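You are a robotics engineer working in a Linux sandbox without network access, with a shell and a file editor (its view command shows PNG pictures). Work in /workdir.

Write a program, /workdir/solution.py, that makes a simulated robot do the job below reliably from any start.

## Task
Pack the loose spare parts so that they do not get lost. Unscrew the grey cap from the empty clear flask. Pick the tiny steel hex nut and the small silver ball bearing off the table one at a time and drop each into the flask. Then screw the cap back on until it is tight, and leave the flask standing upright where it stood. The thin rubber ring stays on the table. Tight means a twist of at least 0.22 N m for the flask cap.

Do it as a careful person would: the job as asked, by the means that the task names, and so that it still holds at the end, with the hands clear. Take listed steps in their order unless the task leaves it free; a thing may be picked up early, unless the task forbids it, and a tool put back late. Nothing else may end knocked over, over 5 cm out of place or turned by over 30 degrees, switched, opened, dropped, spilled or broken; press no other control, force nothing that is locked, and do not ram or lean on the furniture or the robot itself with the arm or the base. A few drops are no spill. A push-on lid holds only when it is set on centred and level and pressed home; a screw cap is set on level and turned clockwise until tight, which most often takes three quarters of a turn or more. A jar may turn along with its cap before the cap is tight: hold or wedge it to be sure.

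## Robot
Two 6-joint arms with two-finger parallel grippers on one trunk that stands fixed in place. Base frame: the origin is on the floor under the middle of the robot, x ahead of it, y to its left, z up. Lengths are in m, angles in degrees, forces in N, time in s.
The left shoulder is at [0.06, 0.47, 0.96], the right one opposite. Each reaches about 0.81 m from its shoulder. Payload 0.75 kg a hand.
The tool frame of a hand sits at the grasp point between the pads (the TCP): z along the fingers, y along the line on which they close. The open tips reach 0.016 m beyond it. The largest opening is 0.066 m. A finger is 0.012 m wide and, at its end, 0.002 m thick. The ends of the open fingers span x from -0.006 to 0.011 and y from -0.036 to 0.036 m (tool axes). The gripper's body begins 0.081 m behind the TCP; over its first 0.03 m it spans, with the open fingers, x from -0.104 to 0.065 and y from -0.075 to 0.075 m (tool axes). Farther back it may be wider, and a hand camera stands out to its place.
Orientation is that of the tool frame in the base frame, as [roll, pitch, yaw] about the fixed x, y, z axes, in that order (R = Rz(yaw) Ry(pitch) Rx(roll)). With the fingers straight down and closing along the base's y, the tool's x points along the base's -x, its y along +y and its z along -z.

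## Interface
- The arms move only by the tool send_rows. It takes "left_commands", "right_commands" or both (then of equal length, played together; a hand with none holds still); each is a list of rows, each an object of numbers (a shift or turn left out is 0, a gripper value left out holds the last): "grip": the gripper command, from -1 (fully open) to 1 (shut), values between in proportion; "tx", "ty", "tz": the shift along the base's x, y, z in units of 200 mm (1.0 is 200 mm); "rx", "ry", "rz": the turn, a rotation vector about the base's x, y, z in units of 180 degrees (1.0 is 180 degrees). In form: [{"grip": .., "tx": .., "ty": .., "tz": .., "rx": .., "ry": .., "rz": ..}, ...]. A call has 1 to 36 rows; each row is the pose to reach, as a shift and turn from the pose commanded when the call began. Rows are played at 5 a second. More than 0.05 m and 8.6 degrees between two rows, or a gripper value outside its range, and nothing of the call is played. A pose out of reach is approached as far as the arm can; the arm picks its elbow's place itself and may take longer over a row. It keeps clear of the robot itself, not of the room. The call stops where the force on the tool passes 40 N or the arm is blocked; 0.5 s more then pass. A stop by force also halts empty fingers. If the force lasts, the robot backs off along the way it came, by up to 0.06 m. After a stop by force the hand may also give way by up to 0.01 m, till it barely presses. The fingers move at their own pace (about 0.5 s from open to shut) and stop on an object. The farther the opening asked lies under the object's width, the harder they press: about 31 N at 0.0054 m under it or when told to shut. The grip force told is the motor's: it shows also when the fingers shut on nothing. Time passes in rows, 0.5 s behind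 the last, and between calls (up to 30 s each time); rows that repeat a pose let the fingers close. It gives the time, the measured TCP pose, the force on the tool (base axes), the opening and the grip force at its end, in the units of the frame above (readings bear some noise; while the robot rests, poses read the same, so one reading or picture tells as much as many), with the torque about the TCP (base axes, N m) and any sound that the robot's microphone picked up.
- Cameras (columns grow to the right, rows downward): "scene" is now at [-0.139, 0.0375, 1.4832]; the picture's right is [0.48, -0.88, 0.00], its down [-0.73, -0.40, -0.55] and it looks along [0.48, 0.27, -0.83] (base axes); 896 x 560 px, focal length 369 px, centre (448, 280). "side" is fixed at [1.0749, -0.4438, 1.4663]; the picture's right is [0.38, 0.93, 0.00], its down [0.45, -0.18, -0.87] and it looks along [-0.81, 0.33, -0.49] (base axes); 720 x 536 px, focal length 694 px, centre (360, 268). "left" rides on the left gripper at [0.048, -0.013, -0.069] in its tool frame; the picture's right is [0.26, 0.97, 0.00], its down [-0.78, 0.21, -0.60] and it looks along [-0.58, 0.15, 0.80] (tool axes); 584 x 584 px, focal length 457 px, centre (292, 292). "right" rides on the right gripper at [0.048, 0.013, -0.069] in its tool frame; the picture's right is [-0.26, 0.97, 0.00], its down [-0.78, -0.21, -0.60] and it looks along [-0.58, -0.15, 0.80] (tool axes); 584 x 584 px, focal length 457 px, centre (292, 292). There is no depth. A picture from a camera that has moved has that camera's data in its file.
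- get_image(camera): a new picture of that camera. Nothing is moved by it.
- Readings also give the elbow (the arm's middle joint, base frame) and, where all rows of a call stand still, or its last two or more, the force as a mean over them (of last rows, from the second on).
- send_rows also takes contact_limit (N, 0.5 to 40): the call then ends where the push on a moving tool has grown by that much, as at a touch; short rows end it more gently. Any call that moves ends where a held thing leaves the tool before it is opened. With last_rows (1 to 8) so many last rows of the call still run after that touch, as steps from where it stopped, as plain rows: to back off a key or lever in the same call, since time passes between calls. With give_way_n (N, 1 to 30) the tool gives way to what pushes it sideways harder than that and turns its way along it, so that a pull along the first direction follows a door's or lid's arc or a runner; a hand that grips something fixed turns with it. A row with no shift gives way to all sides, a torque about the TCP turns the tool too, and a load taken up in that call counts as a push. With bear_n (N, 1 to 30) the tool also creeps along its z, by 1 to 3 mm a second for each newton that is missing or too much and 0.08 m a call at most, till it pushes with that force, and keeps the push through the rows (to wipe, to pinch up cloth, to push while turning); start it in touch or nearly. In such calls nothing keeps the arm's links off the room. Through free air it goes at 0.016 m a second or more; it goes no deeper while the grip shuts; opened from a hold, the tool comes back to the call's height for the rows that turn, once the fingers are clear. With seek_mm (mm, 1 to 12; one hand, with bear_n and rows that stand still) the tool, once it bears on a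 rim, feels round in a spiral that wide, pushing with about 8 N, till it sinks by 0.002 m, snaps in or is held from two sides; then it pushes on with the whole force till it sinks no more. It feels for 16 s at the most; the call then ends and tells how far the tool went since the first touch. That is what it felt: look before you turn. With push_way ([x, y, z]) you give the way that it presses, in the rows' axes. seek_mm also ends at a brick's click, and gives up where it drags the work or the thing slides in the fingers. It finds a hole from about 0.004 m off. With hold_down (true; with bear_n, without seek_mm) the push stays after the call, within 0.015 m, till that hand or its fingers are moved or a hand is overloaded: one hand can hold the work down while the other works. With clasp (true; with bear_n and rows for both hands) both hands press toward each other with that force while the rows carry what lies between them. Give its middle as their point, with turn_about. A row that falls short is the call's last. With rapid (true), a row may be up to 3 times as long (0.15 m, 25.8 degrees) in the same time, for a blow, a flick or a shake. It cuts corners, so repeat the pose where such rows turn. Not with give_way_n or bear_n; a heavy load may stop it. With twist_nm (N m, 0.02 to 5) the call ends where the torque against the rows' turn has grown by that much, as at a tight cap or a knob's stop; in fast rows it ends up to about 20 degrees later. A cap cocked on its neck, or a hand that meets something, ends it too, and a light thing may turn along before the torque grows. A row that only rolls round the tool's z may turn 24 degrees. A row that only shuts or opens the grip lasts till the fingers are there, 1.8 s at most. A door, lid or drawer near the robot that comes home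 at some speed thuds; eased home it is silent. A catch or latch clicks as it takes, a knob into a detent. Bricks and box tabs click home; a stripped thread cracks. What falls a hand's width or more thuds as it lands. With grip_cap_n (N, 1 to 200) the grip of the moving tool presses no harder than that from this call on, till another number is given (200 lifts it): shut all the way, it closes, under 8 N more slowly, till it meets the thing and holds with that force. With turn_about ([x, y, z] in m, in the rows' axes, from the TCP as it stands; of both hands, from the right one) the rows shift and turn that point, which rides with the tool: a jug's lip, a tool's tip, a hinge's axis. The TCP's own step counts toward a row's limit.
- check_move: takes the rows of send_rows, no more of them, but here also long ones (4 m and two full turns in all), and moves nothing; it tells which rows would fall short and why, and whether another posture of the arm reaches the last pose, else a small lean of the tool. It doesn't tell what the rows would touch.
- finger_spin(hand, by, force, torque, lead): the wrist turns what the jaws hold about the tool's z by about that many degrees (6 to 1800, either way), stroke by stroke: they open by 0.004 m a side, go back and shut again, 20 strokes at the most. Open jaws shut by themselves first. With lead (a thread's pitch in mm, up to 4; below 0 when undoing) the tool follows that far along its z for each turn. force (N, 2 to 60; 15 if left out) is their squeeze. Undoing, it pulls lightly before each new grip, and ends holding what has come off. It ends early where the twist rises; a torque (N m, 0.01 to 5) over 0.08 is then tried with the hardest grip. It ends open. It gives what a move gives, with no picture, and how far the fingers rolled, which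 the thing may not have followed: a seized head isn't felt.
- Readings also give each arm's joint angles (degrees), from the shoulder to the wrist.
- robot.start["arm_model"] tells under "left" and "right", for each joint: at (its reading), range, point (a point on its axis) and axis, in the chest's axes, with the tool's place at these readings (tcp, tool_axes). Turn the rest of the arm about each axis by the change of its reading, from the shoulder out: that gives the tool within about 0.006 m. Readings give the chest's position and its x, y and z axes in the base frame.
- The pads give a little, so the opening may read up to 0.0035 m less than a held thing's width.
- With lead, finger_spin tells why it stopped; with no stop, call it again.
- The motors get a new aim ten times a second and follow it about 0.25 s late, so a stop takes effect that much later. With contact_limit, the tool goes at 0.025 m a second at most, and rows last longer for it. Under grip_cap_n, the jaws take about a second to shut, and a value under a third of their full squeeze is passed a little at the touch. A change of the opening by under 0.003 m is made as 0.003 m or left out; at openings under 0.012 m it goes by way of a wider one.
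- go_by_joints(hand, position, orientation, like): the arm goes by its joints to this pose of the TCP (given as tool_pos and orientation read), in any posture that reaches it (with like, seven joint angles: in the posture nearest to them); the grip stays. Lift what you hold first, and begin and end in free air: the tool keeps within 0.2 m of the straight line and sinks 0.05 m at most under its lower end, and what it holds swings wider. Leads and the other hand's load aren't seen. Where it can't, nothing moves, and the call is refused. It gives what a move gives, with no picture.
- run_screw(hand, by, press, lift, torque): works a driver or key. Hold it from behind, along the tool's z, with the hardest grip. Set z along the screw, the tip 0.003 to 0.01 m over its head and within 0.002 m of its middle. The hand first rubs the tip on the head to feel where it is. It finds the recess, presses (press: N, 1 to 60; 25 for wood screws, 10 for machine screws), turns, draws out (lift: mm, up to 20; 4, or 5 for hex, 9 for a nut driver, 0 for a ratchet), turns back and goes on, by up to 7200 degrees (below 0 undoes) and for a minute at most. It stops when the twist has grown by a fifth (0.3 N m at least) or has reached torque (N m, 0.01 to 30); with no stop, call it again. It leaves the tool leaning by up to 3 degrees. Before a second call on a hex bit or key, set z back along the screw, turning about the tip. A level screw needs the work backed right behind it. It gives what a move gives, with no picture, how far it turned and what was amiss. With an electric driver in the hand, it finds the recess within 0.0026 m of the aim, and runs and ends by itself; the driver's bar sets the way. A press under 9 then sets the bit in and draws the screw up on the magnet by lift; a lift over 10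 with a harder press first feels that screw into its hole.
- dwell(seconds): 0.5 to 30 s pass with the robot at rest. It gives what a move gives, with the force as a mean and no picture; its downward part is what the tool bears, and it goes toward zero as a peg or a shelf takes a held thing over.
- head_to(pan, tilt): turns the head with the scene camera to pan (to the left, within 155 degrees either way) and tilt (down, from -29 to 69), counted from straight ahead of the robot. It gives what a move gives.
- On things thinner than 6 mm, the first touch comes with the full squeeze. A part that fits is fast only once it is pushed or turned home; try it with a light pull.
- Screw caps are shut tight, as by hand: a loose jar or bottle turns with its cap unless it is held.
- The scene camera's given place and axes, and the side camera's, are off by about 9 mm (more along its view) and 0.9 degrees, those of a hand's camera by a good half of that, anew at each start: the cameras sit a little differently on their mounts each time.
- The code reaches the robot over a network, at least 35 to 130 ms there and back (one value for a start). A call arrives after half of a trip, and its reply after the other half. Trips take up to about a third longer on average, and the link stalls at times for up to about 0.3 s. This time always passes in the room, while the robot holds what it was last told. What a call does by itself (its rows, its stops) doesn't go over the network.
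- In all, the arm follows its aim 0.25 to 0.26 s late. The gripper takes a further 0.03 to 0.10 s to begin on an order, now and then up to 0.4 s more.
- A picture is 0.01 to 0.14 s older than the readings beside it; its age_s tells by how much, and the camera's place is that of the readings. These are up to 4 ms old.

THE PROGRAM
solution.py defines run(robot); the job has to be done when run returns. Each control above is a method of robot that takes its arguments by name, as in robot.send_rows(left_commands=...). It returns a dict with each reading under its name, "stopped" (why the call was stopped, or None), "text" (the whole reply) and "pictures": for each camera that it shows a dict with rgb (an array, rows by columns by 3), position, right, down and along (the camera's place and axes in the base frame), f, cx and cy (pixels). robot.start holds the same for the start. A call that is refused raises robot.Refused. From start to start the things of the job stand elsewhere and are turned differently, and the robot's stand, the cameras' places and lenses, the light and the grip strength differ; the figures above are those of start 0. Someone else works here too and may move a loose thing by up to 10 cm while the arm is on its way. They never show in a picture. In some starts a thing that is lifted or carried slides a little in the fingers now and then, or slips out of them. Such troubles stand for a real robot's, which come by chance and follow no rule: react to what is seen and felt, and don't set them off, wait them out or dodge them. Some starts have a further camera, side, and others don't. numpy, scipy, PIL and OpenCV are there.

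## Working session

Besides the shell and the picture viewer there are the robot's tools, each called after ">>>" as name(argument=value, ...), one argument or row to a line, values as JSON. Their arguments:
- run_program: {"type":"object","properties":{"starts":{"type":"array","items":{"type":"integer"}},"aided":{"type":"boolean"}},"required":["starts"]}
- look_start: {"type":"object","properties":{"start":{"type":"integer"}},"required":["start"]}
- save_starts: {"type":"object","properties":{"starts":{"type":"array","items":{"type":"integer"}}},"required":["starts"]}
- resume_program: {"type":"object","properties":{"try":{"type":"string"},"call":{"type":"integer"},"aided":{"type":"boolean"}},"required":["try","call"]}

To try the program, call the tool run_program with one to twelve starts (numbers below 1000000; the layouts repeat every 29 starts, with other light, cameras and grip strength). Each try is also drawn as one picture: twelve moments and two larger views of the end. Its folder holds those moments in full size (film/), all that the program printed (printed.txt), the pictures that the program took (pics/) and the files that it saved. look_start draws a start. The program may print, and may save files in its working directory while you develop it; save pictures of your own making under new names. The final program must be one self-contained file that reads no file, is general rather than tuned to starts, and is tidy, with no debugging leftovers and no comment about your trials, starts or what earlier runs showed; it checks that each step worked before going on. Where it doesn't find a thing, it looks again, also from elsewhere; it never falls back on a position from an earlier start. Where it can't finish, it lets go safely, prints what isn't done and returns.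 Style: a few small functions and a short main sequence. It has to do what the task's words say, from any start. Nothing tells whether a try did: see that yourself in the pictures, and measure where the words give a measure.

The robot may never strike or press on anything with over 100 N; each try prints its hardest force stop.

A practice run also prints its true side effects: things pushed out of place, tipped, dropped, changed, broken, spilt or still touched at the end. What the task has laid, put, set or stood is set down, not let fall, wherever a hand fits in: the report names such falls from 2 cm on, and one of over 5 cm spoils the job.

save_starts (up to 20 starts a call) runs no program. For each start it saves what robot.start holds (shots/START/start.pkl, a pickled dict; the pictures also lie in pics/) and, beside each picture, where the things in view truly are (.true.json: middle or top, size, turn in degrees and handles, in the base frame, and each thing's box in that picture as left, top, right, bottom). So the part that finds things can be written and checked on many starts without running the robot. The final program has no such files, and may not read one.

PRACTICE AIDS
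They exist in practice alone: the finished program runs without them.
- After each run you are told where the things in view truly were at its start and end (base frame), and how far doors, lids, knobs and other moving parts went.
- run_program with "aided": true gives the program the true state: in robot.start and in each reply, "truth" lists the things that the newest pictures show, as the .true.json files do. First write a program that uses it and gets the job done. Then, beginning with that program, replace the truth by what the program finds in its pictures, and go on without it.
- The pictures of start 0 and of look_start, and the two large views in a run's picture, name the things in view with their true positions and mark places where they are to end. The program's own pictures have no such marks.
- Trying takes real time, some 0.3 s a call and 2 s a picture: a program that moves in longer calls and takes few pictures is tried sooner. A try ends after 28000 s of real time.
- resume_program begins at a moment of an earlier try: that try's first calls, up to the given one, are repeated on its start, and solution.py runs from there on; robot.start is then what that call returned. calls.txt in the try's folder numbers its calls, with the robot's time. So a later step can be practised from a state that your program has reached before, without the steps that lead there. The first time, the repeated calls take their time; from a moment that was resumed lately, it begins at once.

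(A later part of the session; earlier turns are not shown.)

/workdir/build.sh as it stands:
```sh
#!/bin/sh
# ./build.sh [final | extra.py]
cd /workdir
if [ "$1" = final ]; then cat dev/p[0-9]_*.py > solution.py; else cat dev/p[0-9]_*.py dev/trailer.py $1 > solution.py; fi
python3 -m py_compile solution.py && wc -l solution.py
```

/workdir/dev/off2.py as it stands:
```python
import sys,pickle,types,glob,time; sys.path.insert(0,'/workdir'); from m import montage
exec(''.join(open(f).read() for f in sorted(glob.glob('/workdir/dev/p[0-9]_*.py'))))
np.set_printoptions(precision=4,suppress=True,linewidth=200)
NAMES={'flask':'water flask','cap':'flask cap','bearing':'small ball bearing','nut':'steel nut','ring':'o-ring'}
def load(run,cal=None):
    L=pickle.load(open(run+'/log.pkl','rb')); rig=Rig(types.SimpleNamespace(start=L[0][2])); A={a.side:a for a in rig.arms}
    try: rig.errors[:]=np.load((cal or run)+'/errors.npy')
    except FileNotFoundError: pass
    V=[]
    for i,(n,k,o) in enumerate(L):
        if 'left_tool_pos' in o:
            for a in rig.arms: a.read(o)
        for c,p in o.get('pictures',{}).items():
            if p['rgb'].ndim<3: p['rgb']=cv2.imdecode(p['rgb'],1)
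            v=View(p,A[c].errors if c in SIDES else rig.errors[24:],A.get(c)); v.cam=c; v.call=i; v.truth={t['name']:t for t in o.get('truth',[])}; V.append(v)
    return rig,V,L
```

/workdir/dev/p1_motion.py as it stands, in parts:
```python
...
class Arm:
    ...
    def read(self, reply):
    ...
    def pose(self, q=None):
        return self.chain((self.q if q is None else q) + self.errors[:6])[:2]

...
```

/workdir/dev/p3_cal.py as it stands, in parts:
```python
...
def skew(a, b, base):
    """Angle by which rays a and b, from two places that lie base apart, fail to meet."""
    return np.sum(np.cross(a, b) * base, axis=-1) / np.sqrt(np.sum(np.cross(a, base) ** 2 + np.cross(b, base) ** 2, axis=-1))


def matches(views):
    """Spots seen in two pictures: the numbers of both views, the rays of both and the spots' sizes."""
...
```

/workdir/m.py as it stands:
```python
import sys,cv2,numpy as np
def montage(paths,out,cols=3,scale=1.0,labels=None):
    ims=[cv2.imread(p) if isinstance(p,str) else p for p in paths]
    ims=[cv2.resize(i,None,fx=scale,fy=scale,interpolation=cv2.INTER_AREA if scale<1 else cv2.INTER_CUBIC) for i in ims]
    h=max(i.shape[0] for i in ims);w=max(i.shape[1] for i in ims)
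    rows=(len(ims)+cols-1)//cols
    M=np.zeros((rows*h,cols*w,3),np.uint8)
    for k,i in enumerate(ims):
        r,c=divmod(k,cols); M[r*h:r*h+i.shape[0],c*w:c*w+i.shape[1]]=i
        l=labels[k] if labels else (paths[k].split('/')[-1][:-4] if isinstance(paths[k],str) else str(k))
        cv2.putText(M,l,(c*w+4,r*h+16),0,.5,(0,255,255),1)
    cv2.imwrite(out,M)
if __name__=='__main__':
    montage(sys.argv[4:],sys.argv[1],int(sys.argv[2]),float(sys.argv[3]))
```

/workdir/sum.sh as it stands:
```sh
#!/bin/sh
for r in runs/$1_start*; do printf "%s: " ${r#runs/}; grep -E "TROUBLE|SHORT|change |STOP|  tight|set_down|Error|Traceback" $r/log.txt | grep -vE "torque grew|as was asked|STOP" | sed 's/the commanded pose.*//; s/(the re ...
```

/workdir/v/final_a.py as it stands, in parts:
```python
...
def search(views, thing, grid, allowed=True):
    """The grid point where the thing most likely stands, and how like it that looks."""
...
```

```bash
cd /workdir; for s in 2918 3063 3034; do echo "== $s"; awk '/==close_flask/{f=1} f' runs/037_start$s/log.txt | grep -E "roll|tight|grip 0.000" | sed 's/[lr] \[[^]]*\] w/w/; s/F \[[^]]*\]//' | tail -22 | awk '{printf "%s |",$0} END{print ""}' | sed 's/  */ /g'; done; echo "== unscrew"; for s in 2918 3063 3034; do grep -m3 roll runs/037_start$s/log.txt | sed 's/[lr] \[[^]]*\] w/w/; s/F \[[^]]*\]//'; done
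python3 - <<'E'
import glob,json,cv2,numpy as np,sys
sys.path.insert(0,'.')
from m import montage
ims=[];lab=[]
for run,pts in (('037_start2903',(0.341,-0.096)),):
    for f in sorted(glob.glob(f'runs/{run}/pics/*_scene.png'))[2:]:
        c=json.load(open(f[:-4]+'.json')); R=np.array([c['right'],c['down'],c['along']]); y=R@(np.array([*pts,.85])-c['position']); u,v=(y[:2]/y[2]*c['f']+[c['cx'],c['cy']]).astype(int)
        ims.append(cv2.imread(f)[v-50:v+50,u-50:u+50]); lab.append(f.split('/')[-1])
montage(ims,'chk2903.png',4,3.4,lab)
E
```

```text
== 2918
139 grip 0.000 w 0.0437 tw 0.09 q7 0 |147 grip 0.000 w 0.0414 tw -0.06 q7 2 |169 grip 0.000 w 0.0414 tw -0.00 q7 162 |171 roll False w 0.0414 tw -0.10 q7 111 |172 roll False w 0.0414 tw -0.08 q7 59 |173 roll False w 0.0414 tw -0.06 q7 7 |174 roll False w 0.0414 tw -0.07 q7 -44 |175 roll False w 0.0414 tw -0.37 q7 -95 |176 roll False w 0.0414 tw -0.40 q7 -97 |177 roll False w 0.0414 tw -0.47 q7 -100 |177 tight w 0.0414 tw -0.47 q7 -100 |
== 3063
136 grip 0.000 w 0.0432 tw -0.03 q7 0 |146 grip 0.000 w 0.0417 tw -0.02 q7 3 |181 grip 0.000 w 0.0417 tw 0.03 q7 163 |183 roll False w 0.0417 tw -0.10 q7 111 |184 roll False w 0.0417 tw -0.11 q7 60 |185 roll False w 0.0417 tw -0.10 q7 8 |186 roll False w 0.0417 tw -0.07 q7 -43 |187 roll False w 0.0417 tw -0.13 q7 -95 |188 roll True w 0.0417 tw 0.34 q7 -118 |189 roll False w 0.0417 tw -0.49 q7 -118 |189 tight w 0.0417 tw -0.49 q7 -118 |
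== 3034
199 grip 0.000 w 0.0439 tw -0.01 q7 0 |210 grip 0.000 w 0.0418 tw -0.06 q7 3 |238 grip 0.000 w 0.0417 tw 0.00 q7 162 |240 roll False w 0.0417 tw -0.10 q7 111 |241 roll False w 0.0417 tw -0.08 q7 59 |242 roll False w 0.0417 tw -0.14 q7 8 |243 roll False w 0.0417 tw -0.07 q7 -43 |244 roll False w 0.0416 tw -0.11 q7 -95 |245 roll True w 0.0417 tw 0.35 q7 -124 |246 roll False w 0.0416 tw -0.31 q7 -124 |247 roll False w 0.0416 tw -0.74 q7 -125 |247 tight w 0.0416 tw -0.74 q7 -125 |266 grip 0.000 w 0.0448 tw 0.00 q7 -1 |
== unscrew
75   roll False w 0.0418  tw 0.08 q7 -118
77   roll False w 0.0418  tw 0.05 q7 166
171   roll False w 0.0414  tw -0.10 q7 111
70   roll False w 0.0417  tw 0.09 q7 -118
72   roll False w 0.0417  tw 0.06 q7 166
183   roll False w 0.0417  tw -0.10 q7 111
73   roll False w 0.0421  tw 0.10 q7 -118
75   roll False w 0.0420  tw 0.06 q7 166
240   roll False w 0.0417  tw -0.10 q7 111
```

View /workdir/chk2903.png

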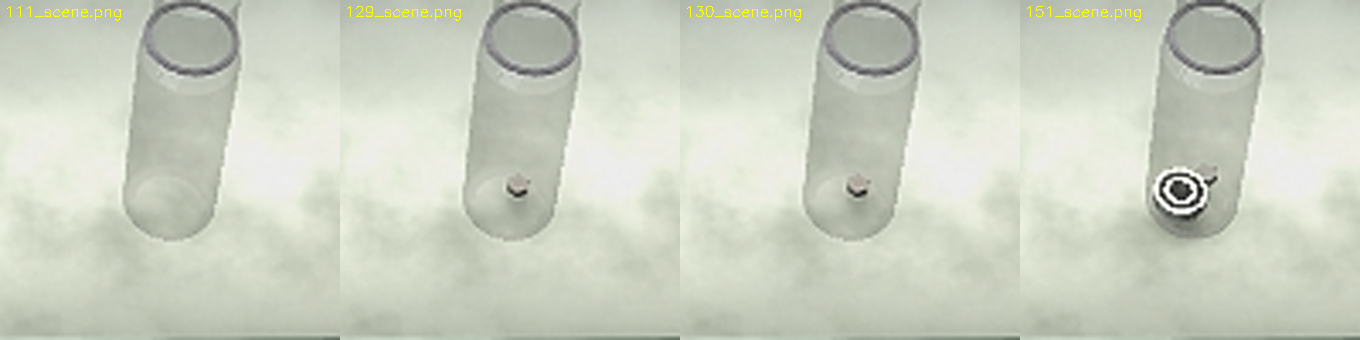

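```bash
cd /workdir; python3 - <<'E'
import glob,re,collections,numpy as np
np.set_printoptions(linewidth=220,precision=2,suppress=True)
P=collections.defaultdict(list); ch=[]; tw=[]; tr=collections.Counter(); un=[]
for f in sorted(glob.glob('runs/0[23]*/log.txt')):
    if int(f[5:8])<25: continue
    first=True
    for l in open(f):
        m=re.match(r'\d+ +pin (\w) (\w+) \[(.*?)\] (\S+)',l)
        if m: P[m[2]].append(float(m[4]))
        m=re.search(r'change (-?[\d.]+)',l)
        if m: ch.append(float(m[1]))
        m=re.search(r'tight.*tw (\S+)',l)
        if m: tw.append(-float(m[1]))
        m=re.search(r'roll.*tw (\S+)',l)
        if m and first: un.append(float(m[1])); first=False
        if 'TROUBLE' in l: tr[re.sub(r'\d+|left|right','',l.split('TROUBLE')[1].strip())[:75]]+=1
for k,v in P.items(): print(k,len(v),np.sort(v)[:45])
print('change',len(ch),np.sort(ch)[:70]); print('tight',len(tw),np.sort(tw)[[0,1,2,3,4,len(tw)//2,-3,-2,-1]]); print('first roll',np.sort(un)[-6:])
for k,v in tr.most_common(): print(v,k)
E
```

```text
flask 933 [0.25 0.29 0.31 0.31 0.31 0.31 0.31 0.32 0.32 0.32 0.33 0.33 0.33 0.33 0.33 0.33 0.34 0.34 0.34 0.34 0.34 0.34 0.34 0.34 0.34 0.34 0.34 0.35 0.35 0.35 0.35 0.35 0.35 0.35 0.36 0.36 0.36 0.36 0.36 0.36 0.36 0.36 0.36
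 0.36 0.36]
cap 778 [0.14 0.14 0.14 0.15 0.16 0.16 0.16 0.16 0.16 0.16 0.16 0.16 0.16 0.17 0.17 0.17 0.17 0.17 0.18 0.18 0.18 0.18 0.18 0.18 0.18 0.18 0.18 0.18 0.18 0.18 0.18 0.18 0.18 0.18 0.19 0.19 0.19 0.19 0.19 0.19 0.19 0.19 0.19
 0.19 0.19]
nut 280 [-0.02 -0.01 -0.01  0.    0.    0.    0.    0.    0.    0.    0.    0.    0.    0.02  0.05  0.09  0.18  0.19  0.22  0.22  0.22  0.23  0.28  0.3   0.32  0.32  0.33  0.34  0.35  0.36  0.39  0.41  0.42  0.42  0.42  0.42
  0.43  0.43  0.43  0.43  0.43  0.44  0.44  0.44  0.44]
bearing 224 [0.02 0.02 0.02 0.02 0.02 0.04 0.04 0.04 0.04 0.07 0.57 0.59 0.6  0.6  0.6  0.6  0.6  0.61 0.61 0.61 0.61 0.61 0.61 0.61 0.61 0.61 0.62 0.62 0.62 0.62 0.62 0.62 0.62 0.62 0.62 0.62 0.62 0.62 0.62 0.63 0.63 0.63 0.63
 0.63 0.63]
change 196 [-0.    0.    0.    0.    0.    0.    0.    0.    0.    0.    0.    0.    0.    0.    0.    0.    0.    0.    0.    0.    0.    0.01  0.01  0.01  0.01  0.01  0.01  0.01  0.01  0.01  0.01  0.01  0.01  0.01  0.01  0.01
  0.01  0.01  0.01  0.01  0.01  0.01  0.01  0.01  0.01  0.01  0.01  0.01  0.01  0.01  0.01  0.01  0.01  0.02  0.02  0.02  0.02  0.02  0.02  0.02  0.03  0.03  0.06  0.06  0.16  0.17  0.19  0.22  0.22  0.22]
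tight 70 [0.32 0.36 0.39 0.4  0.42 0.46 0.52 0.53 0.74]
first roll [0.13 0.13 0.13 0.13 0.15 0.15]
72 injected
55 no hand has room for the nut at [ . -.  . ]
36 injected nut  
36 landed [., -., .] 
36 injected bearing  
36 landed [., ., .] 
32 the nut is not seen in the flask
32 the bearing is not seen in the flask
20 the nut is not where it was
13 the  arm was stopped in row  ( hand): the held thing  the tool; the command
13 the  arm was stopped in row  ( hand): the force on the tool passed its limi
13 no hand has room for the nut at [. . . ]
10 the bearing is not where it was
10 the  arm does not reach [ .  -.  .]
8 the nut is not in the  hand
8 the bearing was not found
5 the  arm does not reach [.  . .]
4 no hand has room for the bearing at [ . -.  .]
4 the  arm does not reach [. . .]
2 the nut was not found
2 no hand has room for the bearing at [ . -.  . ]
1 the flask is not where it was
1 the  arm does not reach [ . -.  .]
```

```bash
cd /workdir; grep -c -E "no hand has room|does not reach" runs/0[23]*/log.txt | grep -v ':0' | tr '\n' ' '; echo; python3 - <<'E'
import glob,re,collections,numpy as np
np.set_printoptions(linewidth=220,precision=2,suppress=True)
held=[];single=[]
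for f in sorted(glob.glob('runs/0[23]*/log.txt')):
    if int(f[5:8])<27: continue
    by=collections.defaultdict(list)
    for l in open(f):
        m=re.match(r'(\d+) +pin (\w) cap \[(.*?)\] (\S+)',l)
        if m: by[m[1]].append(float(m[4]))
    for v in by.values(): (held if len(v)==2 else single).append(max(v))
print('held',len(held),np.sort(held)[:12]); print('sight',len(single),np.sort(single)[:12])
E
cat > dev/t34.py <<'E'
exec(open('dev/off2.py').read())
for run in sorted(glob.glob('runs/037*'))[:8]+sorted(glob.glob('runs/030*'))[:6]:
    rig,V,L=load(run); n=21 if '037' in run else 17
    views=[v for v in V if v.call>0][:n]
    i,j,a,b,size=matches(views); places,axes=map(np.array,zip(*[v.pose() for v in views]))
    r=skew(np.einsum("nij,nj->ni",axes[i],a),np.einsum("nij,nj->ni",axes[j],b),places[j]-places[i])*views[-1].f/(1+.15*size)
    print(run,len(i),'median miss %.2f'%np.median(abs(r)),flush=True)
E
python3 dev/t34.py
```

```text
runs/021_start16/log.txt:1 runs/024_start3/log.txt:4 runs/024_start9/log.txt:4 runs/025_start57/log.txt:4 runs/027_start74/log.txt:1 runs/028_start13/log.txt:1 runs/028_start19/log.txt:2 runs/028_start2/log.txt:2 runs/028_start7/log.txt:1 runs/029_start10/log.txt:10 runs/029_start13/log.txt:4 runs/029_start18/log.txt:9 runs/030_start13/log.txt:1 runs/030_start20/log.txt:1 runs/030_start23/log.txt:1 runs/031_start0/log.txt:11 runs/031_start19/log.txt:10 runs/031_start2/log.txt:9 runs/031_start21/log.txt:8 runs/031_start23/log.txt:9 runs/031_start25/log.txt:10 
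held 149 [0.34 0.42 0.46 0.46 0.51 0.52 0.52 0.57 0.58 0.58 0.59 0.59]
sight 352 [0.64 0.64 0.65 0.65 0.66 0.66 0.66 0.66 0.67 0.67 0.67 0.67]
runs/037_start2903 2065 median miss 0.26
runs/037_start2904 1992 median miss 0.26
runs/037_start2916 1768 median miss 0.20
runs/037_start2918 2145 median miss 0.27
runs/037_start3005 1764 median miss 0.21
runs/037_start3034 1686 median miss 0.21
runs/037_start3063 2024 median miss 0.26
runs/037_start3092 1982 median miss 0.21
runs/030_start10 1334 median miss 0.24
runs/030_start13 1519 median miss 0.27
runs/030_start18 1321 median miss 0.23
runs/030_start20 1435 median miss 0.22
runs/030_start21 1235 median miss 0.17
runs/030_start22 922 median miss 0.21
```

```bash
cd /workdir; tail -n +1050 runs/031_start0/solution.py | tail -32; ./sum.sh 031 | cut -c1-420; ./sum.sh 030 | grep -E "room|reach" | cut -c1-500
```

```text
    for lean,yaw,arm in itertools.product((50,60,40),(0,-30),b.rig.arms):
        try: a,l,y=b.plan(NUT,b.spot(NUT),[arm],[np.radians(lean)],[np.radians(yaw)])
        except Trouble: continue
        try:
            take(b,NUT,a,l,y); w=a.width; shift(a,UP*.004); ok=holds(a); shift(a,-UP*.004)
            print(lean,yaw,arm.side[0],'ok' if ok else 'LOST','%.4f'%w,end='; ')
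        except Trouble as t: print(lean,yaw,arm.side[0],'FAIL',str(t)[:22],end='; ')
        withdraw(b,a); robot.get_image(camera='scene')
        if apart(_true(NUT),b.spot(NUT))>.018: b.survey()
031_start0: 36 !! no hand has room for the nut at [0.58 0.06 0.8 ];49 !! no hand has room for the nut at [0.59 0.05 0.8 ];49 !! no hand has room for the nut at [0.59 0.05 0.8 ];49 !! no hand has room for the nut at [0.59 0.05 0.8 ];49 !! no hand has room for the nut at [0.59 0.05 0.8 ];49 !! no hand has room for the nut at [0.59 0.05 0.8 ];49 !! no hand has room for the nut at [0.59 0.05 0.8 ];49 !! no hand has room 
031_start19: 36 !! no hand has room for the nut at [ 0.61 -0.09 0.8 ];36 !! no hand has room for the nut at [ 0.61 -0.09 0.8 ];36 !! no hand has room for the nut at [ 0.61 -0.09 0.8 ];38 !! no hand has room for the nut at [ 0.61 -0.09 0.8 ];50 !! no hand has room for the nut at [ 0.61 -0.09 0.8 ];50 !! no hand has room for the nut at [ 0.61 -0.09 0.8 ];50 !! no hand has room for the nut at [ 0.61 -0.09 0.8 ];50 !! no
031_start2: 36 !! no hand has room for the nut at [ 0.61 -0.11 0.8 ];36 !! no hand has room for the nut at [ 0.61 -0.11 0.8 ];36 !! no hand has room for the nut at [ 0.61 -0.11 0.8 ];50 !! no hand has room for the nut at [ 0.61 -0.11 0.8 ];50 !! no hand has room for the nut at [ 0.61 -0.11 0.8 ];50 !! no hand has room for the nut at [ 0.61 -0.11 0.8 ];50 !! no hand has room for the nut at [ 0.61 -0.11 0.8 ];50 !! no 
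031_start21: 49 !! no hand has room for the nut at [ 0.56 -0.07 0.8 ];49 !! no hand has room for the nut at [ 0.56 -0.07 0.8 ];57 !! the nut is not in the right hand;97 !! no hand has room for the nut at [ 0.57 -0.07 0.8 ];97 !! no hand has room for the nut at [ 0.57 -0.07 0.8 ];97 !! no hand has room for the nut at [ 0.57 -0.07 0.8 ];97 !! no hand has room for the nut at [ 0.57 -0.07 0.8 ];97 !! no hand has room for
031_start23: 36 !! no hand has room for the nut at [ 0.63 -0.13 0.8 ];36 !! no hand has room for the nut at [ 0.63 -0.13 0.8 ];36 !! no hand has room for the nut at [ 0.63 -0.13 0.8 ];49 !! no hand has room for the nut at [ 0.63 -0.13 0.8 ];49 !! no hand has room for the nut at [ 0.63 -0.13 0.8 ];49 !! no hand has room for the nut at [ 0.63 -0.13 0.8 ];49 !! no hand has room for the nut at [ 0.63 -0.13 0.8 ];49 !! no
031_start25: 36 !! no hand has room for the nut at [ 0.61 -0.09 0.8 ];36 !! no hand has room for the nut at [ 0.61 -0.09 0.8 ];36 !! no hand has room for the nut at [ 0.61 -0.09 0.8 ];38 !! no hand has room for the nut at [ 0.61 -0.09 0.8 ];49 !! no hand has room for the nut at [ 0.61 -0.09 0.8 ];49 !! no hand has room for the nut at [ 0.61 -0.09 0.8 ];49 !! no hand has room for the nut at [ 0.61 -0.09 0.8 ];49 !! no
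030_start13: 54 sd -0.3;74 sd -0.2;91 !! injected nut 11 18;94 !! landed [0.335, -0.129, 0.802] 0;94 !! injected;97 ch 0.011;97 !! the nut is not seen in the flask;148 sd -0.2;154 !! no hand has room for the nut at [ 0.34 -0.13 0.8 ];176 ch 0.411;189 !! injected bearing 12 13;192 !! landed [0.363, 0.036, 0.804] 180;192 !! injected;195 ch 0.004;195 !! the bearing is not seen in the flask;248 sd -0.1;273 ch 0.166;288 sd 0.8;329 tw -0.45;335 sd -0.4;
030_start20: 52 sd -0.5;72 sd -0.3;91 !! injected nut 6 18;94 !! landed [0.611, -0.157, 0.802] 0;94 !! injected;97 ch 0.006;97 !! the nut is not seen in the flask;159 ch 0.888;164 !! the bearing is not where it was;218 !! injected bearing 13 18;221 !! landed [0.377, -0.046, 0.804] 180;221 !! injected;224 ch 0.004;224 !! the bearing is not seen in the flask;275 sd 0.8;302 ch 0.161;314 sd -0.7;351 !! the right arm does not reach [ 0.39 -0.14 0.99];353 sd -1.7;450 tw -0.48;456 sd -1.3;
030_start23: 54 sd 2.0;72 sd -0.2;83 !! the nut is not where it was;134 !! injected nut 7 24;137 !! landed [0.695, -0.135, 0.802] 0;137 !! injected;140 ch 0.010;140 !! the nut is not seen in the flask;183 !! no hand has room for the nut at [ 0.69 -0.13 0.8 ];192 !! the right arm row 4 (right hand): the held thing left the tool; ;196 ch 0.005;196 !! the nut is not seen in the flask;260 ch 0.434;273 !! injected bearing 9 14;276 !! landed [0.506, 0.174, 0.804] 0;276 !! injected;279 ch 0.001;279 !! 
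030_start25: 53 sd -1.6;72 sd -1.4;89 !! injected nut 11 18;92 !! landed [0.44, -0.064, 0.805] 90;92 !! injected;95 ch 0.007;95 !! the nut is not seen in the flask;148 sd 0.2;173 ch 0.388;180 !! the left arm row 1 (left hand): 40 N ;184 !! injected bearing 14 18;187 !! landed [0.323, -0.067, 0.804] 180;187 !! injected;190 ch 0.008;190 !! the bearing is not seen in the flask;231 SHORT out of reach, approached as far as the arm can: row 15 (row 15: the arm can't take that pose from ;245 sd 2.1;270
```

```bash
cd /workdir; ./build.sh final; cp solution.py v/final_b.py; diff v/final_a.py solution.py; awk '{ if (length>m) m=length } END {print "longest line",m}' solution.py; grep -n -E "open\(|pickle|truth|_p\(" solution.py
```

```text
982 solution.py
22c22,23
<                      [60, 19, 48, -17, 92, 12], [15, 6, 79, 24, 108, 33]])
---
>                      [60, 19, 48, -17, 92, 12], [43, -19, 84, 19, 108, 20], [18, -15, 83, 45, 109, 38],
>                      [15, 6, 79, 24, 108, 33]])
547a549
>         """Notes where the things stand. The cap is on the flask if it shows better there than on the table."""
551c553
<         self.spots, self.capped = {}, score > 0.5
---
>         self.spots, self.capped = {}, score > max(search(views, CAP, grid, allowed)[1], 0.35 if self.capped else 0.5)
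866a869,870
>     if CAP not in bench.spots:
>         raise Trouble("the cap is seen neither on the flask nor on the table")
longest line 125
```

>>> run_program(
  starts=[5800,5801,5802,5803,5804,5805,5806,5807,5808,5809,5810,5811],
  aided=false,
)

```text
start 5800: the program ran to its end; ended at 384 s after 201 calls; force stops 0; side effects: none; picture: runs/038_start5800/film.png
truly, at the start (base frame, m): water flask middle [0.466, 0.112, 0.887], turned -174.0 degrees; small ball bearing middle [0.399, 0.247, 0.804], turned -53.0 degrees; steel nut middle [0.592, 0.061, 0.802], turned 111.0 degrees; flask cap middle [0.466, 0.112, 0.959], turned -174.0 degrees
truly, at the end (base frame, m): water flask middle [0.464, 0.105, 0.887], turned -175.0 degrees; small ball bearing middle [0.47, 0.107, 0.811], turned -142.0 degrees; steel nut middle [0.468, 0.107, 0.806], turned -24.0 degrees
The job is done.

start 5801: the program ran to its end; ended at 358 s after 189 calls; force stops 0; side effects: none; picture: runs/038_start5801/film.png
truly, at the start (base frame, m): water flask middle [0.361, -0.082, 0.887], turned -31.0 degrees; small ball bearing middle [0.439, 0.104, 0.804], turned -131.0 degrees; steel nut middle [0.474, -0.184, 0.802], turned -97.0 degrees; flask cap middle [0.361, -0.082, 0.959], turned -31.0 degrees; o-ring middle [0.525, -0.3, 0.801], turned -90.0 degrees
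truly, at the end (base frame, m): water flask middle [0.359, -0.077, 0.887], turned -27.0 degrees; small ball bearing middle [0.359, -0.08, 0.811], turned -130.0 degrees; steel nut middle [0.37, -0.085, 0.806], turned -96.0 degrees; flask cap middle [0.359, -0.077, 0.96], turned 27.0 degrees
The job is done.

start 5802: the program ran to its end; ended at 527 s after 301 calls; force stops 0; side effects: none; picture: runs/038_start5802/film.png
truly, at the start (base frame, m): water flask middle [0.486, 0.02, 0.887], turned -140.0 degrees; small ball bearing middle [0.422, 0.181, 0.804], turned -90.0 degrees; steel nut middle [0.616, -0.118, 0.802], turned 68.0 degrees; flask cap middle [0.486, 0.02, 0.959], turned -140.0 degrees
truly, at the end (base frame, m): water flask middle [0.483, 0.026, 0.887], turned -145.0 degrees; small ball bearing middle [0.485, 0.023, 0.811], turned -73.0 degrees; steel nut middle [0.469, 0.024, 0.807], turned -166.0 degrees
the nut is not where it was; looking again
The job is done.

start 5803: the program ran to its end; ended at 451 s after 244 calls; force stops 0; side effects: none; picture: runs/038_start5803/film.png
truly, at the start (base frame, m): water flask middle [0.305, 0.009, 0.887], turned 33.0 degrees; small ball bearing middle [0.321, 0.111, 0.804], turned -81.0 degrees; steel nut middle [0.419, -0.213, 0.802], turned 40.0 degrees; flask cap middle [0.305, 0.009, 0.959], turned 33.0 degrees; o-ring middle [0.486, -0.25, 0.801], turned -90.0 degrees
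truly, at the end (base frame, m): water flask middle [0.304, 0.013, 0.887], turned 33.0 degrees; small ball bearing middle [0.309, 0.009, 0.808], turned -85.0 degrees; steel nut middle [0.297, 0.025, 0.806], turned 126.0 degrees
the bearing is not where it was; looking again
The job is done.

start 5804: the program ran to its end; ended at 368 s after 195 calls; force stops 1, the hardest at 40 N; side effects: none; picture: runs/038_start5804/film.png
truly, at the start (base frame, m): water flask middle [0.263, 0.017, 0.887], turned 155.0 degrees; small ball bearing middle [0.278, 0.235, 0.804], turned 87.0 degrees; steel nut middle [0.35, -0.153, 0.802], turned -85.0 degrees; flask cap middle [0.263, 0.017, 0.959], turned 155.0 degrees; o-ring middle [0.53, -0.167, 0.801], turned -90.0 degrees
truly, at the end (base frame, m): water flask middle [0.262, 0.018, 0.887], turned 155.0 degrees; small ball bearing middle [0.268, 0.019, 0.811], turned 42.0 degrees; steel nut middle [0.26, 0.033, 0.806], turned 88.0 degrees
The job is done.

start 5805: the program ran to its end; ended at 426 s after 218 calls; force stops 0; side effects: none; picture: runs/038_start5805/film.png
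truly, at the start (base frame, m): water flask middle [0.604, -0.107, 0.887], turned -172.0 degrees; small ball bearing middle [0.512, 0.113, 0.804], turned -37.0 degrees; steel nut middle [0.659, -0.201, 0.802], turned 126.0 degrees; flask cap middle [0.604, -0.107, 0.959], turned -172.0 degrees
truly, at the end (base frame, m): water flask middle [0.598, -0.113, 0.887], turned -171.0 degrees; small ball bearing middle [0.595, -0.115, 0.808], turned -80.0 degrees; steel nut middle [0.607, -0.127, 0.809], turned 31.0 degrees
The job is done.

start 5806: the program ran to its end; ended at 366 s after 197 calls; force stops 0; side effects: none; picture: runs/038_start5806/film.png
truly, at the start (base frame, m): water flask middle [0.421, 0.093, 0.887], turned 176.0 degrees; small ball bearing middle [0.456, 0.207, 0.804], turned 90.0 degrees; steel nut middle [0.511, -0.067, 0.802], turned -60.0 degrees; flask cap middle [0.421, 0.093, 0.959], turned 176.0 degrees
truly, at the end (base frame, m): water flask middle [0.42, 0.09, 0.887], turned 176.0 degrees; small ball bearing middle [0.418, 0.09, 0.811], turned 70.0 degrees; steel nut middle [0.424, 0.099, 0.806], turned -111.0 degrees; flask cap middle [0.42, 0.09, 0.96], turned -124.0 degrees
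The job is done.

start 5807: the program ran to its end; ended at 371 s after 182 calls; force stops 0; side effects: none; picture: runs/038_start5807/film.png
truly, at the start (base frame, m): water flask middle [0.488, -0.111, 0.887], turned -176.0 degrees; small ball bearing middle [0.343, 0.007, 0.804], turned 14.0 degrees; steel nut middle [0.55, -0.207, 0.802], turned -137.0 degrees; flask cap middle [0.488, -0.111, 0.959], turned -176.0 degrees
truly, at the end (base frame, m): water flask middle [0.492, -0.11, 0.887], turned -177.0 degrees; small ball bearing middle [0.489, -0.113, 0.811], turned 93.0 degrees; steel nut middle [0.5, -0.099, 0.806], turned -125.0 degrees
The job is done.

start 5808: the program ran to its end; ended at 369 s after 190 calls; force stops 0; side effects: none; picture: runs/038_start5808/film.png
truly, at the start (base frame, m): water flask middle [0.352, 0.183, 0.887], turned 172.0 degrees; small ball bearing middle [0.472, 0.201, 0.804], turned 32.0 degrees; steel nut middle [0.497, -0.048, 0.802], turned -154.0 degrees; flask cap middle [0.352, 0.183, 0.959], turned 172.0 degrees
truly, at the end (base frame, m): water flask middle [0.35, 0.183, 0.887], turned 170.0 degrees; small ball bearing middle [0.354, 0.184, 0.808], turned -7.0 degrees; steel nut middle [0.336, 0.179, 0.806], turned -84.0 degrees; flask cap middle [0.35, 0.183, 0.96], turned -133.0 degrees
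The job is done.

start 5809: the program ran to its end; ended at 362 s after 187 calls; force stops 0; side effects: none; picture: runs/038_start5809/film.png
truly, at the start (base frame, m): water flask middle [0.287, 0.209, 0.887], turned 4.0 degrees; small ball bearing middle [0.37, 0.299, 0.804], turned -10.0 degrees; steel nut middle [0.458, -0.042, 0.802], turned -35.0 degrees; flask cap middle [0.287, 0.209, 0.959], turned 4.0 degrees
truly, at the end (base frame, m): water flask middle [0.285, 0.207, 0.887], turned 5.0 degrees; small ball bearing middle [0.282, 0.211, 0.812], turned -35.0 degrees; steel nut middle [0.289, 0.206, 0.806], turned 45.0 degrees; flask cap middle [0.285, 0.207, 0.96], turned 30.0 degrees
truly, parts that move: second belt advance button slides from 0 (shut) to 5 (open) mm: -0 at the start, -0 to -0 on the way, -0 at the end
The job is done.

start 5810: the program ran to its end; ended at 696 s after 362 calls; force stops 0; side effects: none; picture: runs/038_start5810/film.png
truly, at the start (base frame, m): water flask middle [0.31, -0.063, 0.887], turned -122.0 degrees; small ball bearing middle [0.349, 0.003, 0.804], turned 69.0 degrees; steel nut middle [0.401, -0.087, 0.802], turned 178.0 degrees; flask cap middle [0.31, -0.063, 0.959], turned -122.0 degrees; o-ring middle [0.486, -0.3, 0.801], turned -90.0 degrees
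truly, at the end (base frame, m): water flask middle [0.31, -0.063, 0.887], turned -121.0 degrees; small ball bearing middle [0.307, -0.068, 0.812], turned 57.0 degrees; steel nut middle [0.305, -0.064, 0.806], turned -130.0 degrees; o-ring middle [0.486, -0.3, 0.801], turned -90.0 degrees; flask cap middle [0.31, -0.063, 0.96], turned -66.0 degrees
the nut is not in the left hand; looking again
the nut slipped out of the fingers
the nut is not seen in the flask; looking again
The job is done.

start 5811: the program ran to its end; ended at 371 s after 192 calls; force stops 0; side effects: none; picture: runs/038_start5811/film.png
truly, at the start (base frame, m): water flask middle [0.525, -0.066, 0.887], turned 142.0 degrees; small ball bearing middle [0.554, 0.082, 0.804], turned 49.0 degrees; steel nut middle [0.572, -0.169, 0.802], turned 156.0 degrees; flask cap middle [0.525, -0.066, 0.959], turned 142.0 degrees
truly, at the end (base frame, m): water flask middle [0.523, -0.063, 0.887], turned 139.0 degrees; small ball bearing middle [0.525, -0.06, 0.808], turned 4.0 degrees; steel nut middle [0.508, -0.056, 0.809], turned -123.0 degrees
The job is done.
```

>>> run_program(
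  starts=[5812,5813,5814,5815,5816,5817,5818,5819,5820,5821,5822,5823],
  aided=false,
)

```text
start 5812: the program ran to its end; ended at 468 s after 248 calls; force stops 0; side effects: none; picture: runs/039_start5812/film.png
truly, at the start (base frame, m): water flask middle [0.359, 0.021, 0.887], turned -39.0 degrees; small ball bearing middle [0.362, 0.115, 0.804], turned -179.0 degrees; steel nut middle [0.53, -0.064, 0.802], turned -168.0 degrees; flask cap middle [0.359, 0.021, 0.959], turned -39.0 degrees; o-ring middle [0.53, -0.149, 0.801], turned -90.0 degrees
truly, at the end (base frame, m): water flask middle [0.355, 0.025, 0.887], turned -38.0 degrees; small ball bearing middle [0.354, 0.021, 0.818], turned 89.0 degrees; steel nut middle [0.368, 0.022, 0.806], turned -19.0 degrees
the bearing is not where it was; looking again
The job is done.

start 5813: the program ran to its end; ended at 373 s after 189 calls; force stops 0; side effects: none; picture: runs/039_start5813/film.png
truly, at the start (base frame, m): water flask middle [0.265, -0.089, 0.887], turned -106.0 degrees; small ball bearing middle [0.245, 0.017, 0.804], turned -169.0 degrees; steel nut middle [0.294, -0.206, 0.802], turned -83.0 degrees; flask cap middle [0.265, -0.089, 0.959], turned -106.0 degrees; o-ring middle [0.466, -0.3, 0.801], turned -90.0 degrees
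truly, at the end (base frame, m): water flask middle [0.264, -0.09, 0.887], turned -105.0 degrees; small ball bearing middle [0.259, -0.092, 0.808], turned 173.0 degrees; steel nut middle [0.275, -0.081, 0.809], turned -9.0 degrees; flask cap middle [0.264, -0.09, 0.96], turned -56.0 degrees; o-ring middle [0.466, -0.3, 0.801], turned -90.0 degrees
The job is done.

start 5814: the program ran to its end; ended at 405 s after 216 calls; force stops 0; side effects: none; picture: runs/039_start5814/film.png
truly, at the start (base frame, m): water flask middle [0.411, 0.133, 0.887], turned -49.0 degrees; small ball bearing middle [0.463, 0.239, 0.804], turned 30.0 degrees; steel nut middle [0.501, -0.045, 0.802], turned -42.0 degrees; flask cap middle [0.411, 0.133, 0.959], turned -49.0 degrees
truly, at the end (base frame, m): water flask middle [0.404, 0.128, 0.887], turned -38.0 degrees; small ball bearing middle [0.4, 0.126, 0.808], turned -67.0 degrees; steel nut middle [0.419, 0.125, 0.806], turned 138.0 degrees; flask cap middle [0.404, 0.128, 0.96], turned 5.0 degrees
The job is done.

start 5815: the program ran to its end; ended at 395 s after 203 calls; force stops 0; side effects: none; picture: runs/039_start5815/film.png
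truly, at the start (base frame, m): water flask middle [0.327, 0.024, 0.887], turned -91.0 degrees; small ball bearing middle [0.468, 0.178, 0.804], turned 152.0 degrees; steel nut middle [0.53, -0.155, 0.802], turned 15.0 degrees; flask cap middle [0.327, 0.024, 0.959], turned -91.0 degrees
truly, at the end (base frame, m): water flask middle [0.323, 0.02, 0.887], turned -94.0 degrees; small ball bearing middle [0.324, 0.023, 0.808], turned -121.0 degrees; steel nut middle [0.32, 0.005, 0.809], turned 165.0 degrees
The job is done.

start 5816: the program ran to its end; ended at 413 s after 214 calls; force stops 0; side effects: none; picture: runs/039_start5816/film.png
truly, at the start (base frame, m): water flask middle [0.337, -0.004, 0.887], turned 73.0 degrees; small ball bearing middle [0.293, 0.073, 0.804], turned 23.0 degrees; steel nut middle [0.432, -0.116, 0.802], turned 178.0 degrees; flask cap middle [0.337, -0.004, 0.959], turned 73.0 degrees
truly, at the end (base frame, m): water flask middle [0.335, 0.001, 0.887], turned 75.0 degrees; small ball bearing middle [0.335, -0.002, 0.811], turned 25.0 degrees; steel nut middle [0.342, -0.01, 0.806], turned 105.0 degrees; o-ring middle [0.484, -0.3, 0.801], turned -90.0 degrees
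The job is done.

start 5817: the program ran to its end; ended at 496 s after 286 calls; force stops 0; side effects: none; picture: runs/039_start5817/film.png
truly, at the start (base frame, m): water flask middle [0.41, -0.027, 0.887], turned -108.0 degrees; small ball bearing middle [0.334, 0.208, 0.804], turned 121.0 degrees; steel nut middle [0.466, -0.155, 0.802], turned -172.0 degrees; flask cap middle [0.41, -0.027, 0.959], turned -108.0 degrees
truly, at the end (base frame, m): water flask middle [0.404, -0.018, 0.887], turned -104.0 degrees; small ball bearing middle [0.407, -0.013, 0.811], turned -82.0 degrees
the bearing is not where it was; looking again
The job is done.

start 5818: the program ran to its end; ended at 393 s after 207 calls; force stops 0; side effects: none; picture: runs/039_start5818/film.png
truly, at the start (base frame, m): water flask middle [0.301, 0.095, 0.887], turned 97.0 degrees; small ball bearing middle [0.371, 0.252, 0.804], turned -81.0 degrees; steel nut middle [0.555, -0.065, 0.802], turned -135.0 degrees; flask cap middle [0.301, 0.095, 0.959], turned 97.0 degrees
truly, at the end (base frame, m): water flask middle [0.297, 0.084, 0.887], turned 98.0 degrees; small ball bearing middle [0.294, 0.08, 0.81], turned -92.0 degrees; steel nut middle [0.303, 0.098, 0.806], turned -107.0 degrees; flask cap middle [0.297, 0.084, 0.96], turned 156.0 degrees
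The job is done.

start 5819: the program ran to its end; ended at 356 s after 183 calls; force stops 0; side effects: none; picture: runs/039_start5819/film.png
truly, at the start (base frame, m): water flask middle [0.45, 0.058, 0.887], turned -100.0 degrees; small ball bearing middle [0.365, 0.184, 0.804], turned 26.0 degrees; steel nut middle [0.615, -0.08, 0.802], turned 154.0 degrees; flask cap middle [0.45, 0.058, 0.959], turned -100.0 degrees
truly, at the end (base frame, m): water flask middle [0.449, 0.061, 0.887], turned -99.0 degrees; small ball bearing middle [0.451, 0.055, 0.81], turned 17.0 degrees; steel nut middle [0.434, 0.065, 0.806], turned -61.0 degrees
The job is done.

start 5820: the program ran to its end; ended at 405 s after 216 calls; force stops 0; side effects: none; picture: runs/039_start5820/film.png
truly, at the start (base frame, m): water flask middle [0.515, -0.11, 0.887], turned 36.0 degrees; small ball bearing middle [0.431, 0.052, 0.804], turned -3.0 degrees; steel nut middle [0.637, -0.153, 0.802], turned 29.0 degrees; flask cap middle [0.515, -0.11, 0.959], turned 36.0 degrees
truly, at the end (base frame, m): water flask middle [0.51, -0.104, 0.887], turned 43.0 degrees; small ball bearing middle [0.507, -0.104, 0.811], turned 2.0 degrees; steel nut middle [0.498, -0.098, 0.806], turned -87.0 degrees
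The job is done.

start 5821: the program ran to its end; ended at 395 s after 209 calls; force stops 0; side effects: none; picture: runs/039_start5821/film.png
truly, at the start (base frame, m): water flask middle [0.468, 0.218, 0.887], turned 92.0 degrees; small ball bearing middle [0.393, 0.247, 0.804], turned 93.0 degrees; steel nut middle [0.569, -0.063, 0.802], turned -114.0 degrees; flask cap middle [0.468, 0.218, 0.959], turned 92.0 degrees
truly, at the end (base frame, m): water flask middle [0.467, 0.216, 0.887], turned 94.0 degrees; small ball bearing middle [0.467, 0.211, 0.812], turned 83.0 degrees; steel nut middle [0.47, 0.213, 0.806], turned 81.0 degrees; flask cap middle [0.467, 0.216, 0.96], turned 131.0 degrees
The job is done.

start 5822: the program ran to its end; ended at 385 s after 195 calls; force stops 0; side effects: none; picture: runs/039_start5822/film.png
truly, at the start (base frame, m): water flask middle [0.521, 0.021, 0.887], turned 97.0 degrees; small ball bearing middle [0.525, 0.117, 0.804], turned -31.0 degrees; steel nut middle [0.551, -0.283, 0.802], turned -94.0 degrees; flask cap middle [0.521, 0.021, 0.959], turned 97.0 degrees
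truly, at the end (base frame, m): water flask middle [0.52, 0.018, 0.887], turned 102.0 degrees; small ball bearing middle [0.523, 0.013, 0.808], turned 81.0 degrees; steel nut middle [0.508, 0.026, 0.806], turned -47.0 degrees
The job is done.

start 5823: the program ran to its end; ended at 502 s after 270 calls; force stops 0; side effects: none; picture: runs/039_start5823/film.png
truly, at the start (base frame, m): water flask middle [0.502, 0.016, 0.887], turned -96.0 degrees; small ball bearing middle [0.478, 0.133, 0.804], turned 59.0 degrees; steel nut middle [0.636, -0.138, 0.802], turned 136.0 degrees; flask cap middle [0.502, 0.016, 0.959], turned -96.0 degrees
truly, at the end (base frame, m): water flask middle [0.502, 0.012, 0.887], turned -96.0 degrees; small ball bearing middle [0.505, 0.021, 0.818], turned -167.0 degrees; steel nut middle [0.493, 0.008, 0.806], turned 87.0 degrees
the nut slipped out of the fingers
the nut is not seen in the flask; looking again
The job is done.
```

>>> run_program(
  starts=[5824,5825,5826,5827,5828],
  aided=false,
)

```text
start 5824: the program ran to its end; ended at 380 s after 197 calls; force stops 0; side effects: none; picture: runs/040_start5824/film.png
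truly, at the start (base frame, m): water flask middle [0.413, 0.053, 0.887], turned 146.0 degrees; small ball bearing middle [0.397, 0.126, 0.804], turned -85.0 degrees; steel nut middle [0.542, -0.165, 0.802], turned 69.0 degrees; flask cap middle [0.413, 0.053, 0.959], turned 146.0 degrees
truly, at the end (base frame, m): water flask middle [0.414, 0.049, 0.887], turned 147.0 degrees; small ball bearing middle [0.411, 0.05, 0.812], turned -128.0 degrees; steel nut middle [0.409, 0.047, 0.806], turned 59.0 degrees
The job is done.

start 5825: the program ran to its end; ended at 465 s after 249 calls; force stops 0; side effects: none; picture: runs/040_start5825/film.png
truly, at the start (base frame, m): water flask middle [0.494, 0.162, 0.887], turned 91.0 degrees; small ball bearing middle [0.344, 0.208, 0.804], turned 142.0 degrees; steel nut middle [0.61, -0.099, 0.802], turned 88.0 degrees; flask cap middle [0.494, 0.162, 0.959], turned 91.0 degrees
truly, at the end (base frame, m): water flask middle [0.492, 0.164, 0.887], turned 88.0 degrees; small ball bearing middle [0.491, 0.159, 0.81], turned 124.0 degrees; steel nut middle [0.493, 0.178, 0.807], turned 84.0 degrees; flask cap middle [0.492, 0.164, 0.96], turned 147.0 degrees
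the nut is not where it was; looking again
The job is done.

start 5826: the program ran to its end; ended at 374 s after 186 calls; force stops 0; side effects: none; picture: runs/040_start5826/film.png
truly, at the start (base frame, m): water flask middle [0.495, -0.039, 0.887], turned 71.0 degrees; small ball bearing middle [0.38, 0.103, 0.804], turned -78.0 degrees; steel nut middle [0.564, -0.165, 0.802], turned -160.0 degrees; flask cap middle [0.495, -0.039, 0.959], turned 71.0 degrees
truly, at the end (base frame, m): water flask middle [0.493, -0.037, 0.887], turned 71.0 degrees; small ball bearing middle [0.499, -0.037, 0.818], turned -143.0 degrees; steel nut middle [0.486, -0.023, 0.809], turned -152.0 degrees
The job is done.

start 5827: the program ran to its end; ended at 831 s after 458 calls; force stops 0; side effects: water flask tipped; water flask was pushed out of place; picture: runs/040_start5827/film.png
truly, at the start (base frame, m): water flask middle [0.345, -0.059, 0.887], turned -75.0 degrees; small ball bearing middle [0.298, 0.024, 0.804], turned 138.0 degrees; steel nut middle [0.455, -0.206, 0.802], turned -42.0 degrees; flask cap middle [0.345, -0.059, 0.959], turned -75.0 degrees
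truly, at the end (base frame, m): water flask middle [0.347, 0.041, 0.823], turned 4.0 degrees; small ball bearing middle [0.355, -0.01, 0.814], turned -83.0 degrees; steel nut middle [0.352, -0.029, 0.809], turned -7.0 degrees
truly, parts that move: second belt advance button slides from 0 (shut) to 5 (open) mm: -0 at the start, -0 to -0 on the way, -0 at the end; second lamp switch turns from -9 (shut) to 9 (open) degrees: 9 at the start, 9 to 9 on the way, 9 at the end; second fan switch turns from -9 (shut) to 9 (open) degrees: -9 at the start, -9 to -9 on the way, -9 at the end
the flask is not in the left hand; looking again
the flask was not found; looking again
the flask was not found; looking again
the flask is not in the left hand; looking again
the flask was not found; looking again
the flask was not found; looking again
Not done: stand the flask at its place

start 5828: the program ran to its end; ended at 384 s after 201 calls; force stops 0; side effects: none; picture: runs/040_start5828/film.png
truly, at the start (base frame, m): water flask middle [0.428, -0.012, 0.887], turned -148.0 degrees; small ball bearing middle [0.484, 0.138, 0.804], turned -47.0 degrees; steel nut middle [0.521, -0.094, 0.802], turned -13.0 degrees; flask cap middle [0.428, -0.012, 0.959], turned -148.0 degrees
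truly, at the end (base frame, m): water flask middle [0.423, -0.006, 0.887], turned -144.0 degrees; small ball bearing middle [0.425, -0.007, 0.811], turned -55.0 degrees; steel nut middle [0.415, 0.004, 0.806], turned 103.0 degrees
The job is done.
```

View /workdir/runs/040_start5827/film.png

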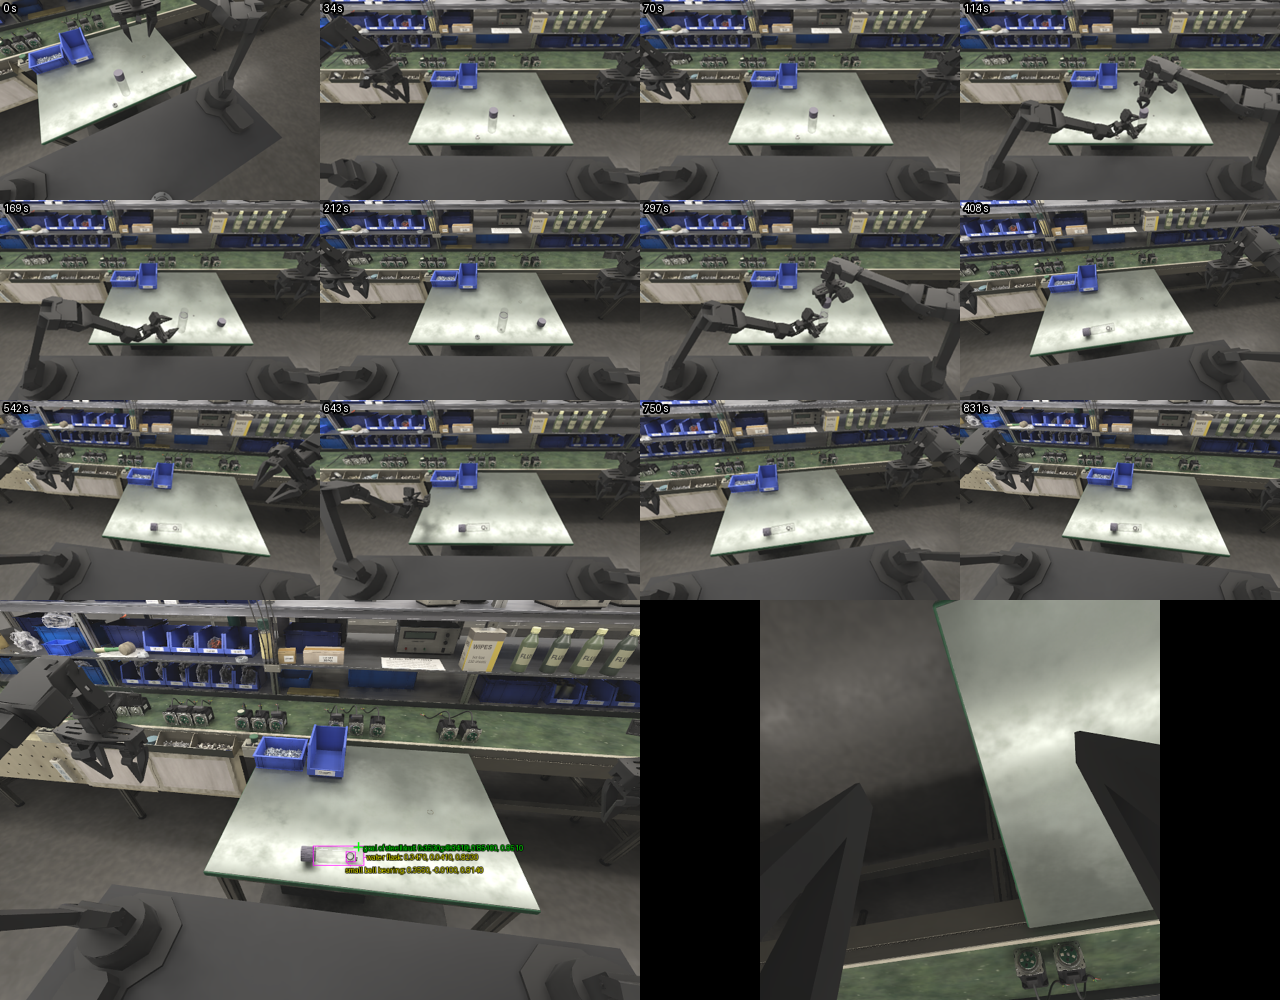

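```bash
cd /workdir; sed -n '185,235p' runs/040_start5827/calls.txt | tr '\n' ';'; echo; ls runs/040_start5827/pics/*.png | xargs -n1 basename | sed -n '26,62p' | tr '\n' ' '; ./build.sh
```

```text
185 357.9 s send_rows;186 359.9 s send_rows;187 364.1 s send_rows;188 365.8 s send_rows;189 368.1 s send_rows;190 370.3 s send_rows;191 372.6 s send_rows;192 374.2 s send_rows;193 376.0 s send_rows;194 380.3 s send_rows;195 380.4 s get_image;196 382.6 s send_rows;197 382.8 s get_image;198 383.9 s send_rows;199 386.8 s send_rows;200 388.6 s send_rows;201 390.5 s send_rows;202 392.3 s send_rows;203 393.9 s send_rows;204 396.4 s send_rows;205 398.4 s send_rows;206 400.6 s send_rows;207 407.1 s send_rows;208 408.3 s head_to;209 408.4 s get_image;210 411.1 s send_rows;211 411.2 s get_image;212 413.9 s send_rows;213 414.1 s get_image;214 418.2 s send_rows;215 418.3 s get_image;216 420.3 s send_rows;217 420.5 s get_image;218 424.1 s send_rows;219 424.2 s get_image;220 426.3 s send_rows;221 426.4 s get_image;222 429.2 s send_rows;223 429.3 s get_image;224 431.8 s send_rows;225 431.9 s get_image;226 434.1 s send_rows;227 434.3 s get_image;228 436.3 s send_rows;229 436.4 s get_image;230 438.3 s send_rows;231 440.9 s send_rows;232 441.0 s get_image;233 443.7 s send_rows;234 443.8 s get_image;235 447.8 s send_rows;
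062_left.png 064_left.png 076_right.png 078_right.png 105_scene.png 107_right.png 109_right.png 119_right.png 121_right.png 129_scene.png 130_scene.png 132_left.png 134_left.png 142_left.png 145_left.png 151_scene.png 153_left.png 155_left.png 163_right.png 165_right.png 180_right.png 181_right.png 183_right.png 184_right.png 195_right.png 197_right.png 228_left.png 230_left.png 243_scene.png 245_left.png 247_left.png 249_left.png 251_left.png 253_left.png 255_left.png 257_left.png 260_left.png 1056 solution.py
```

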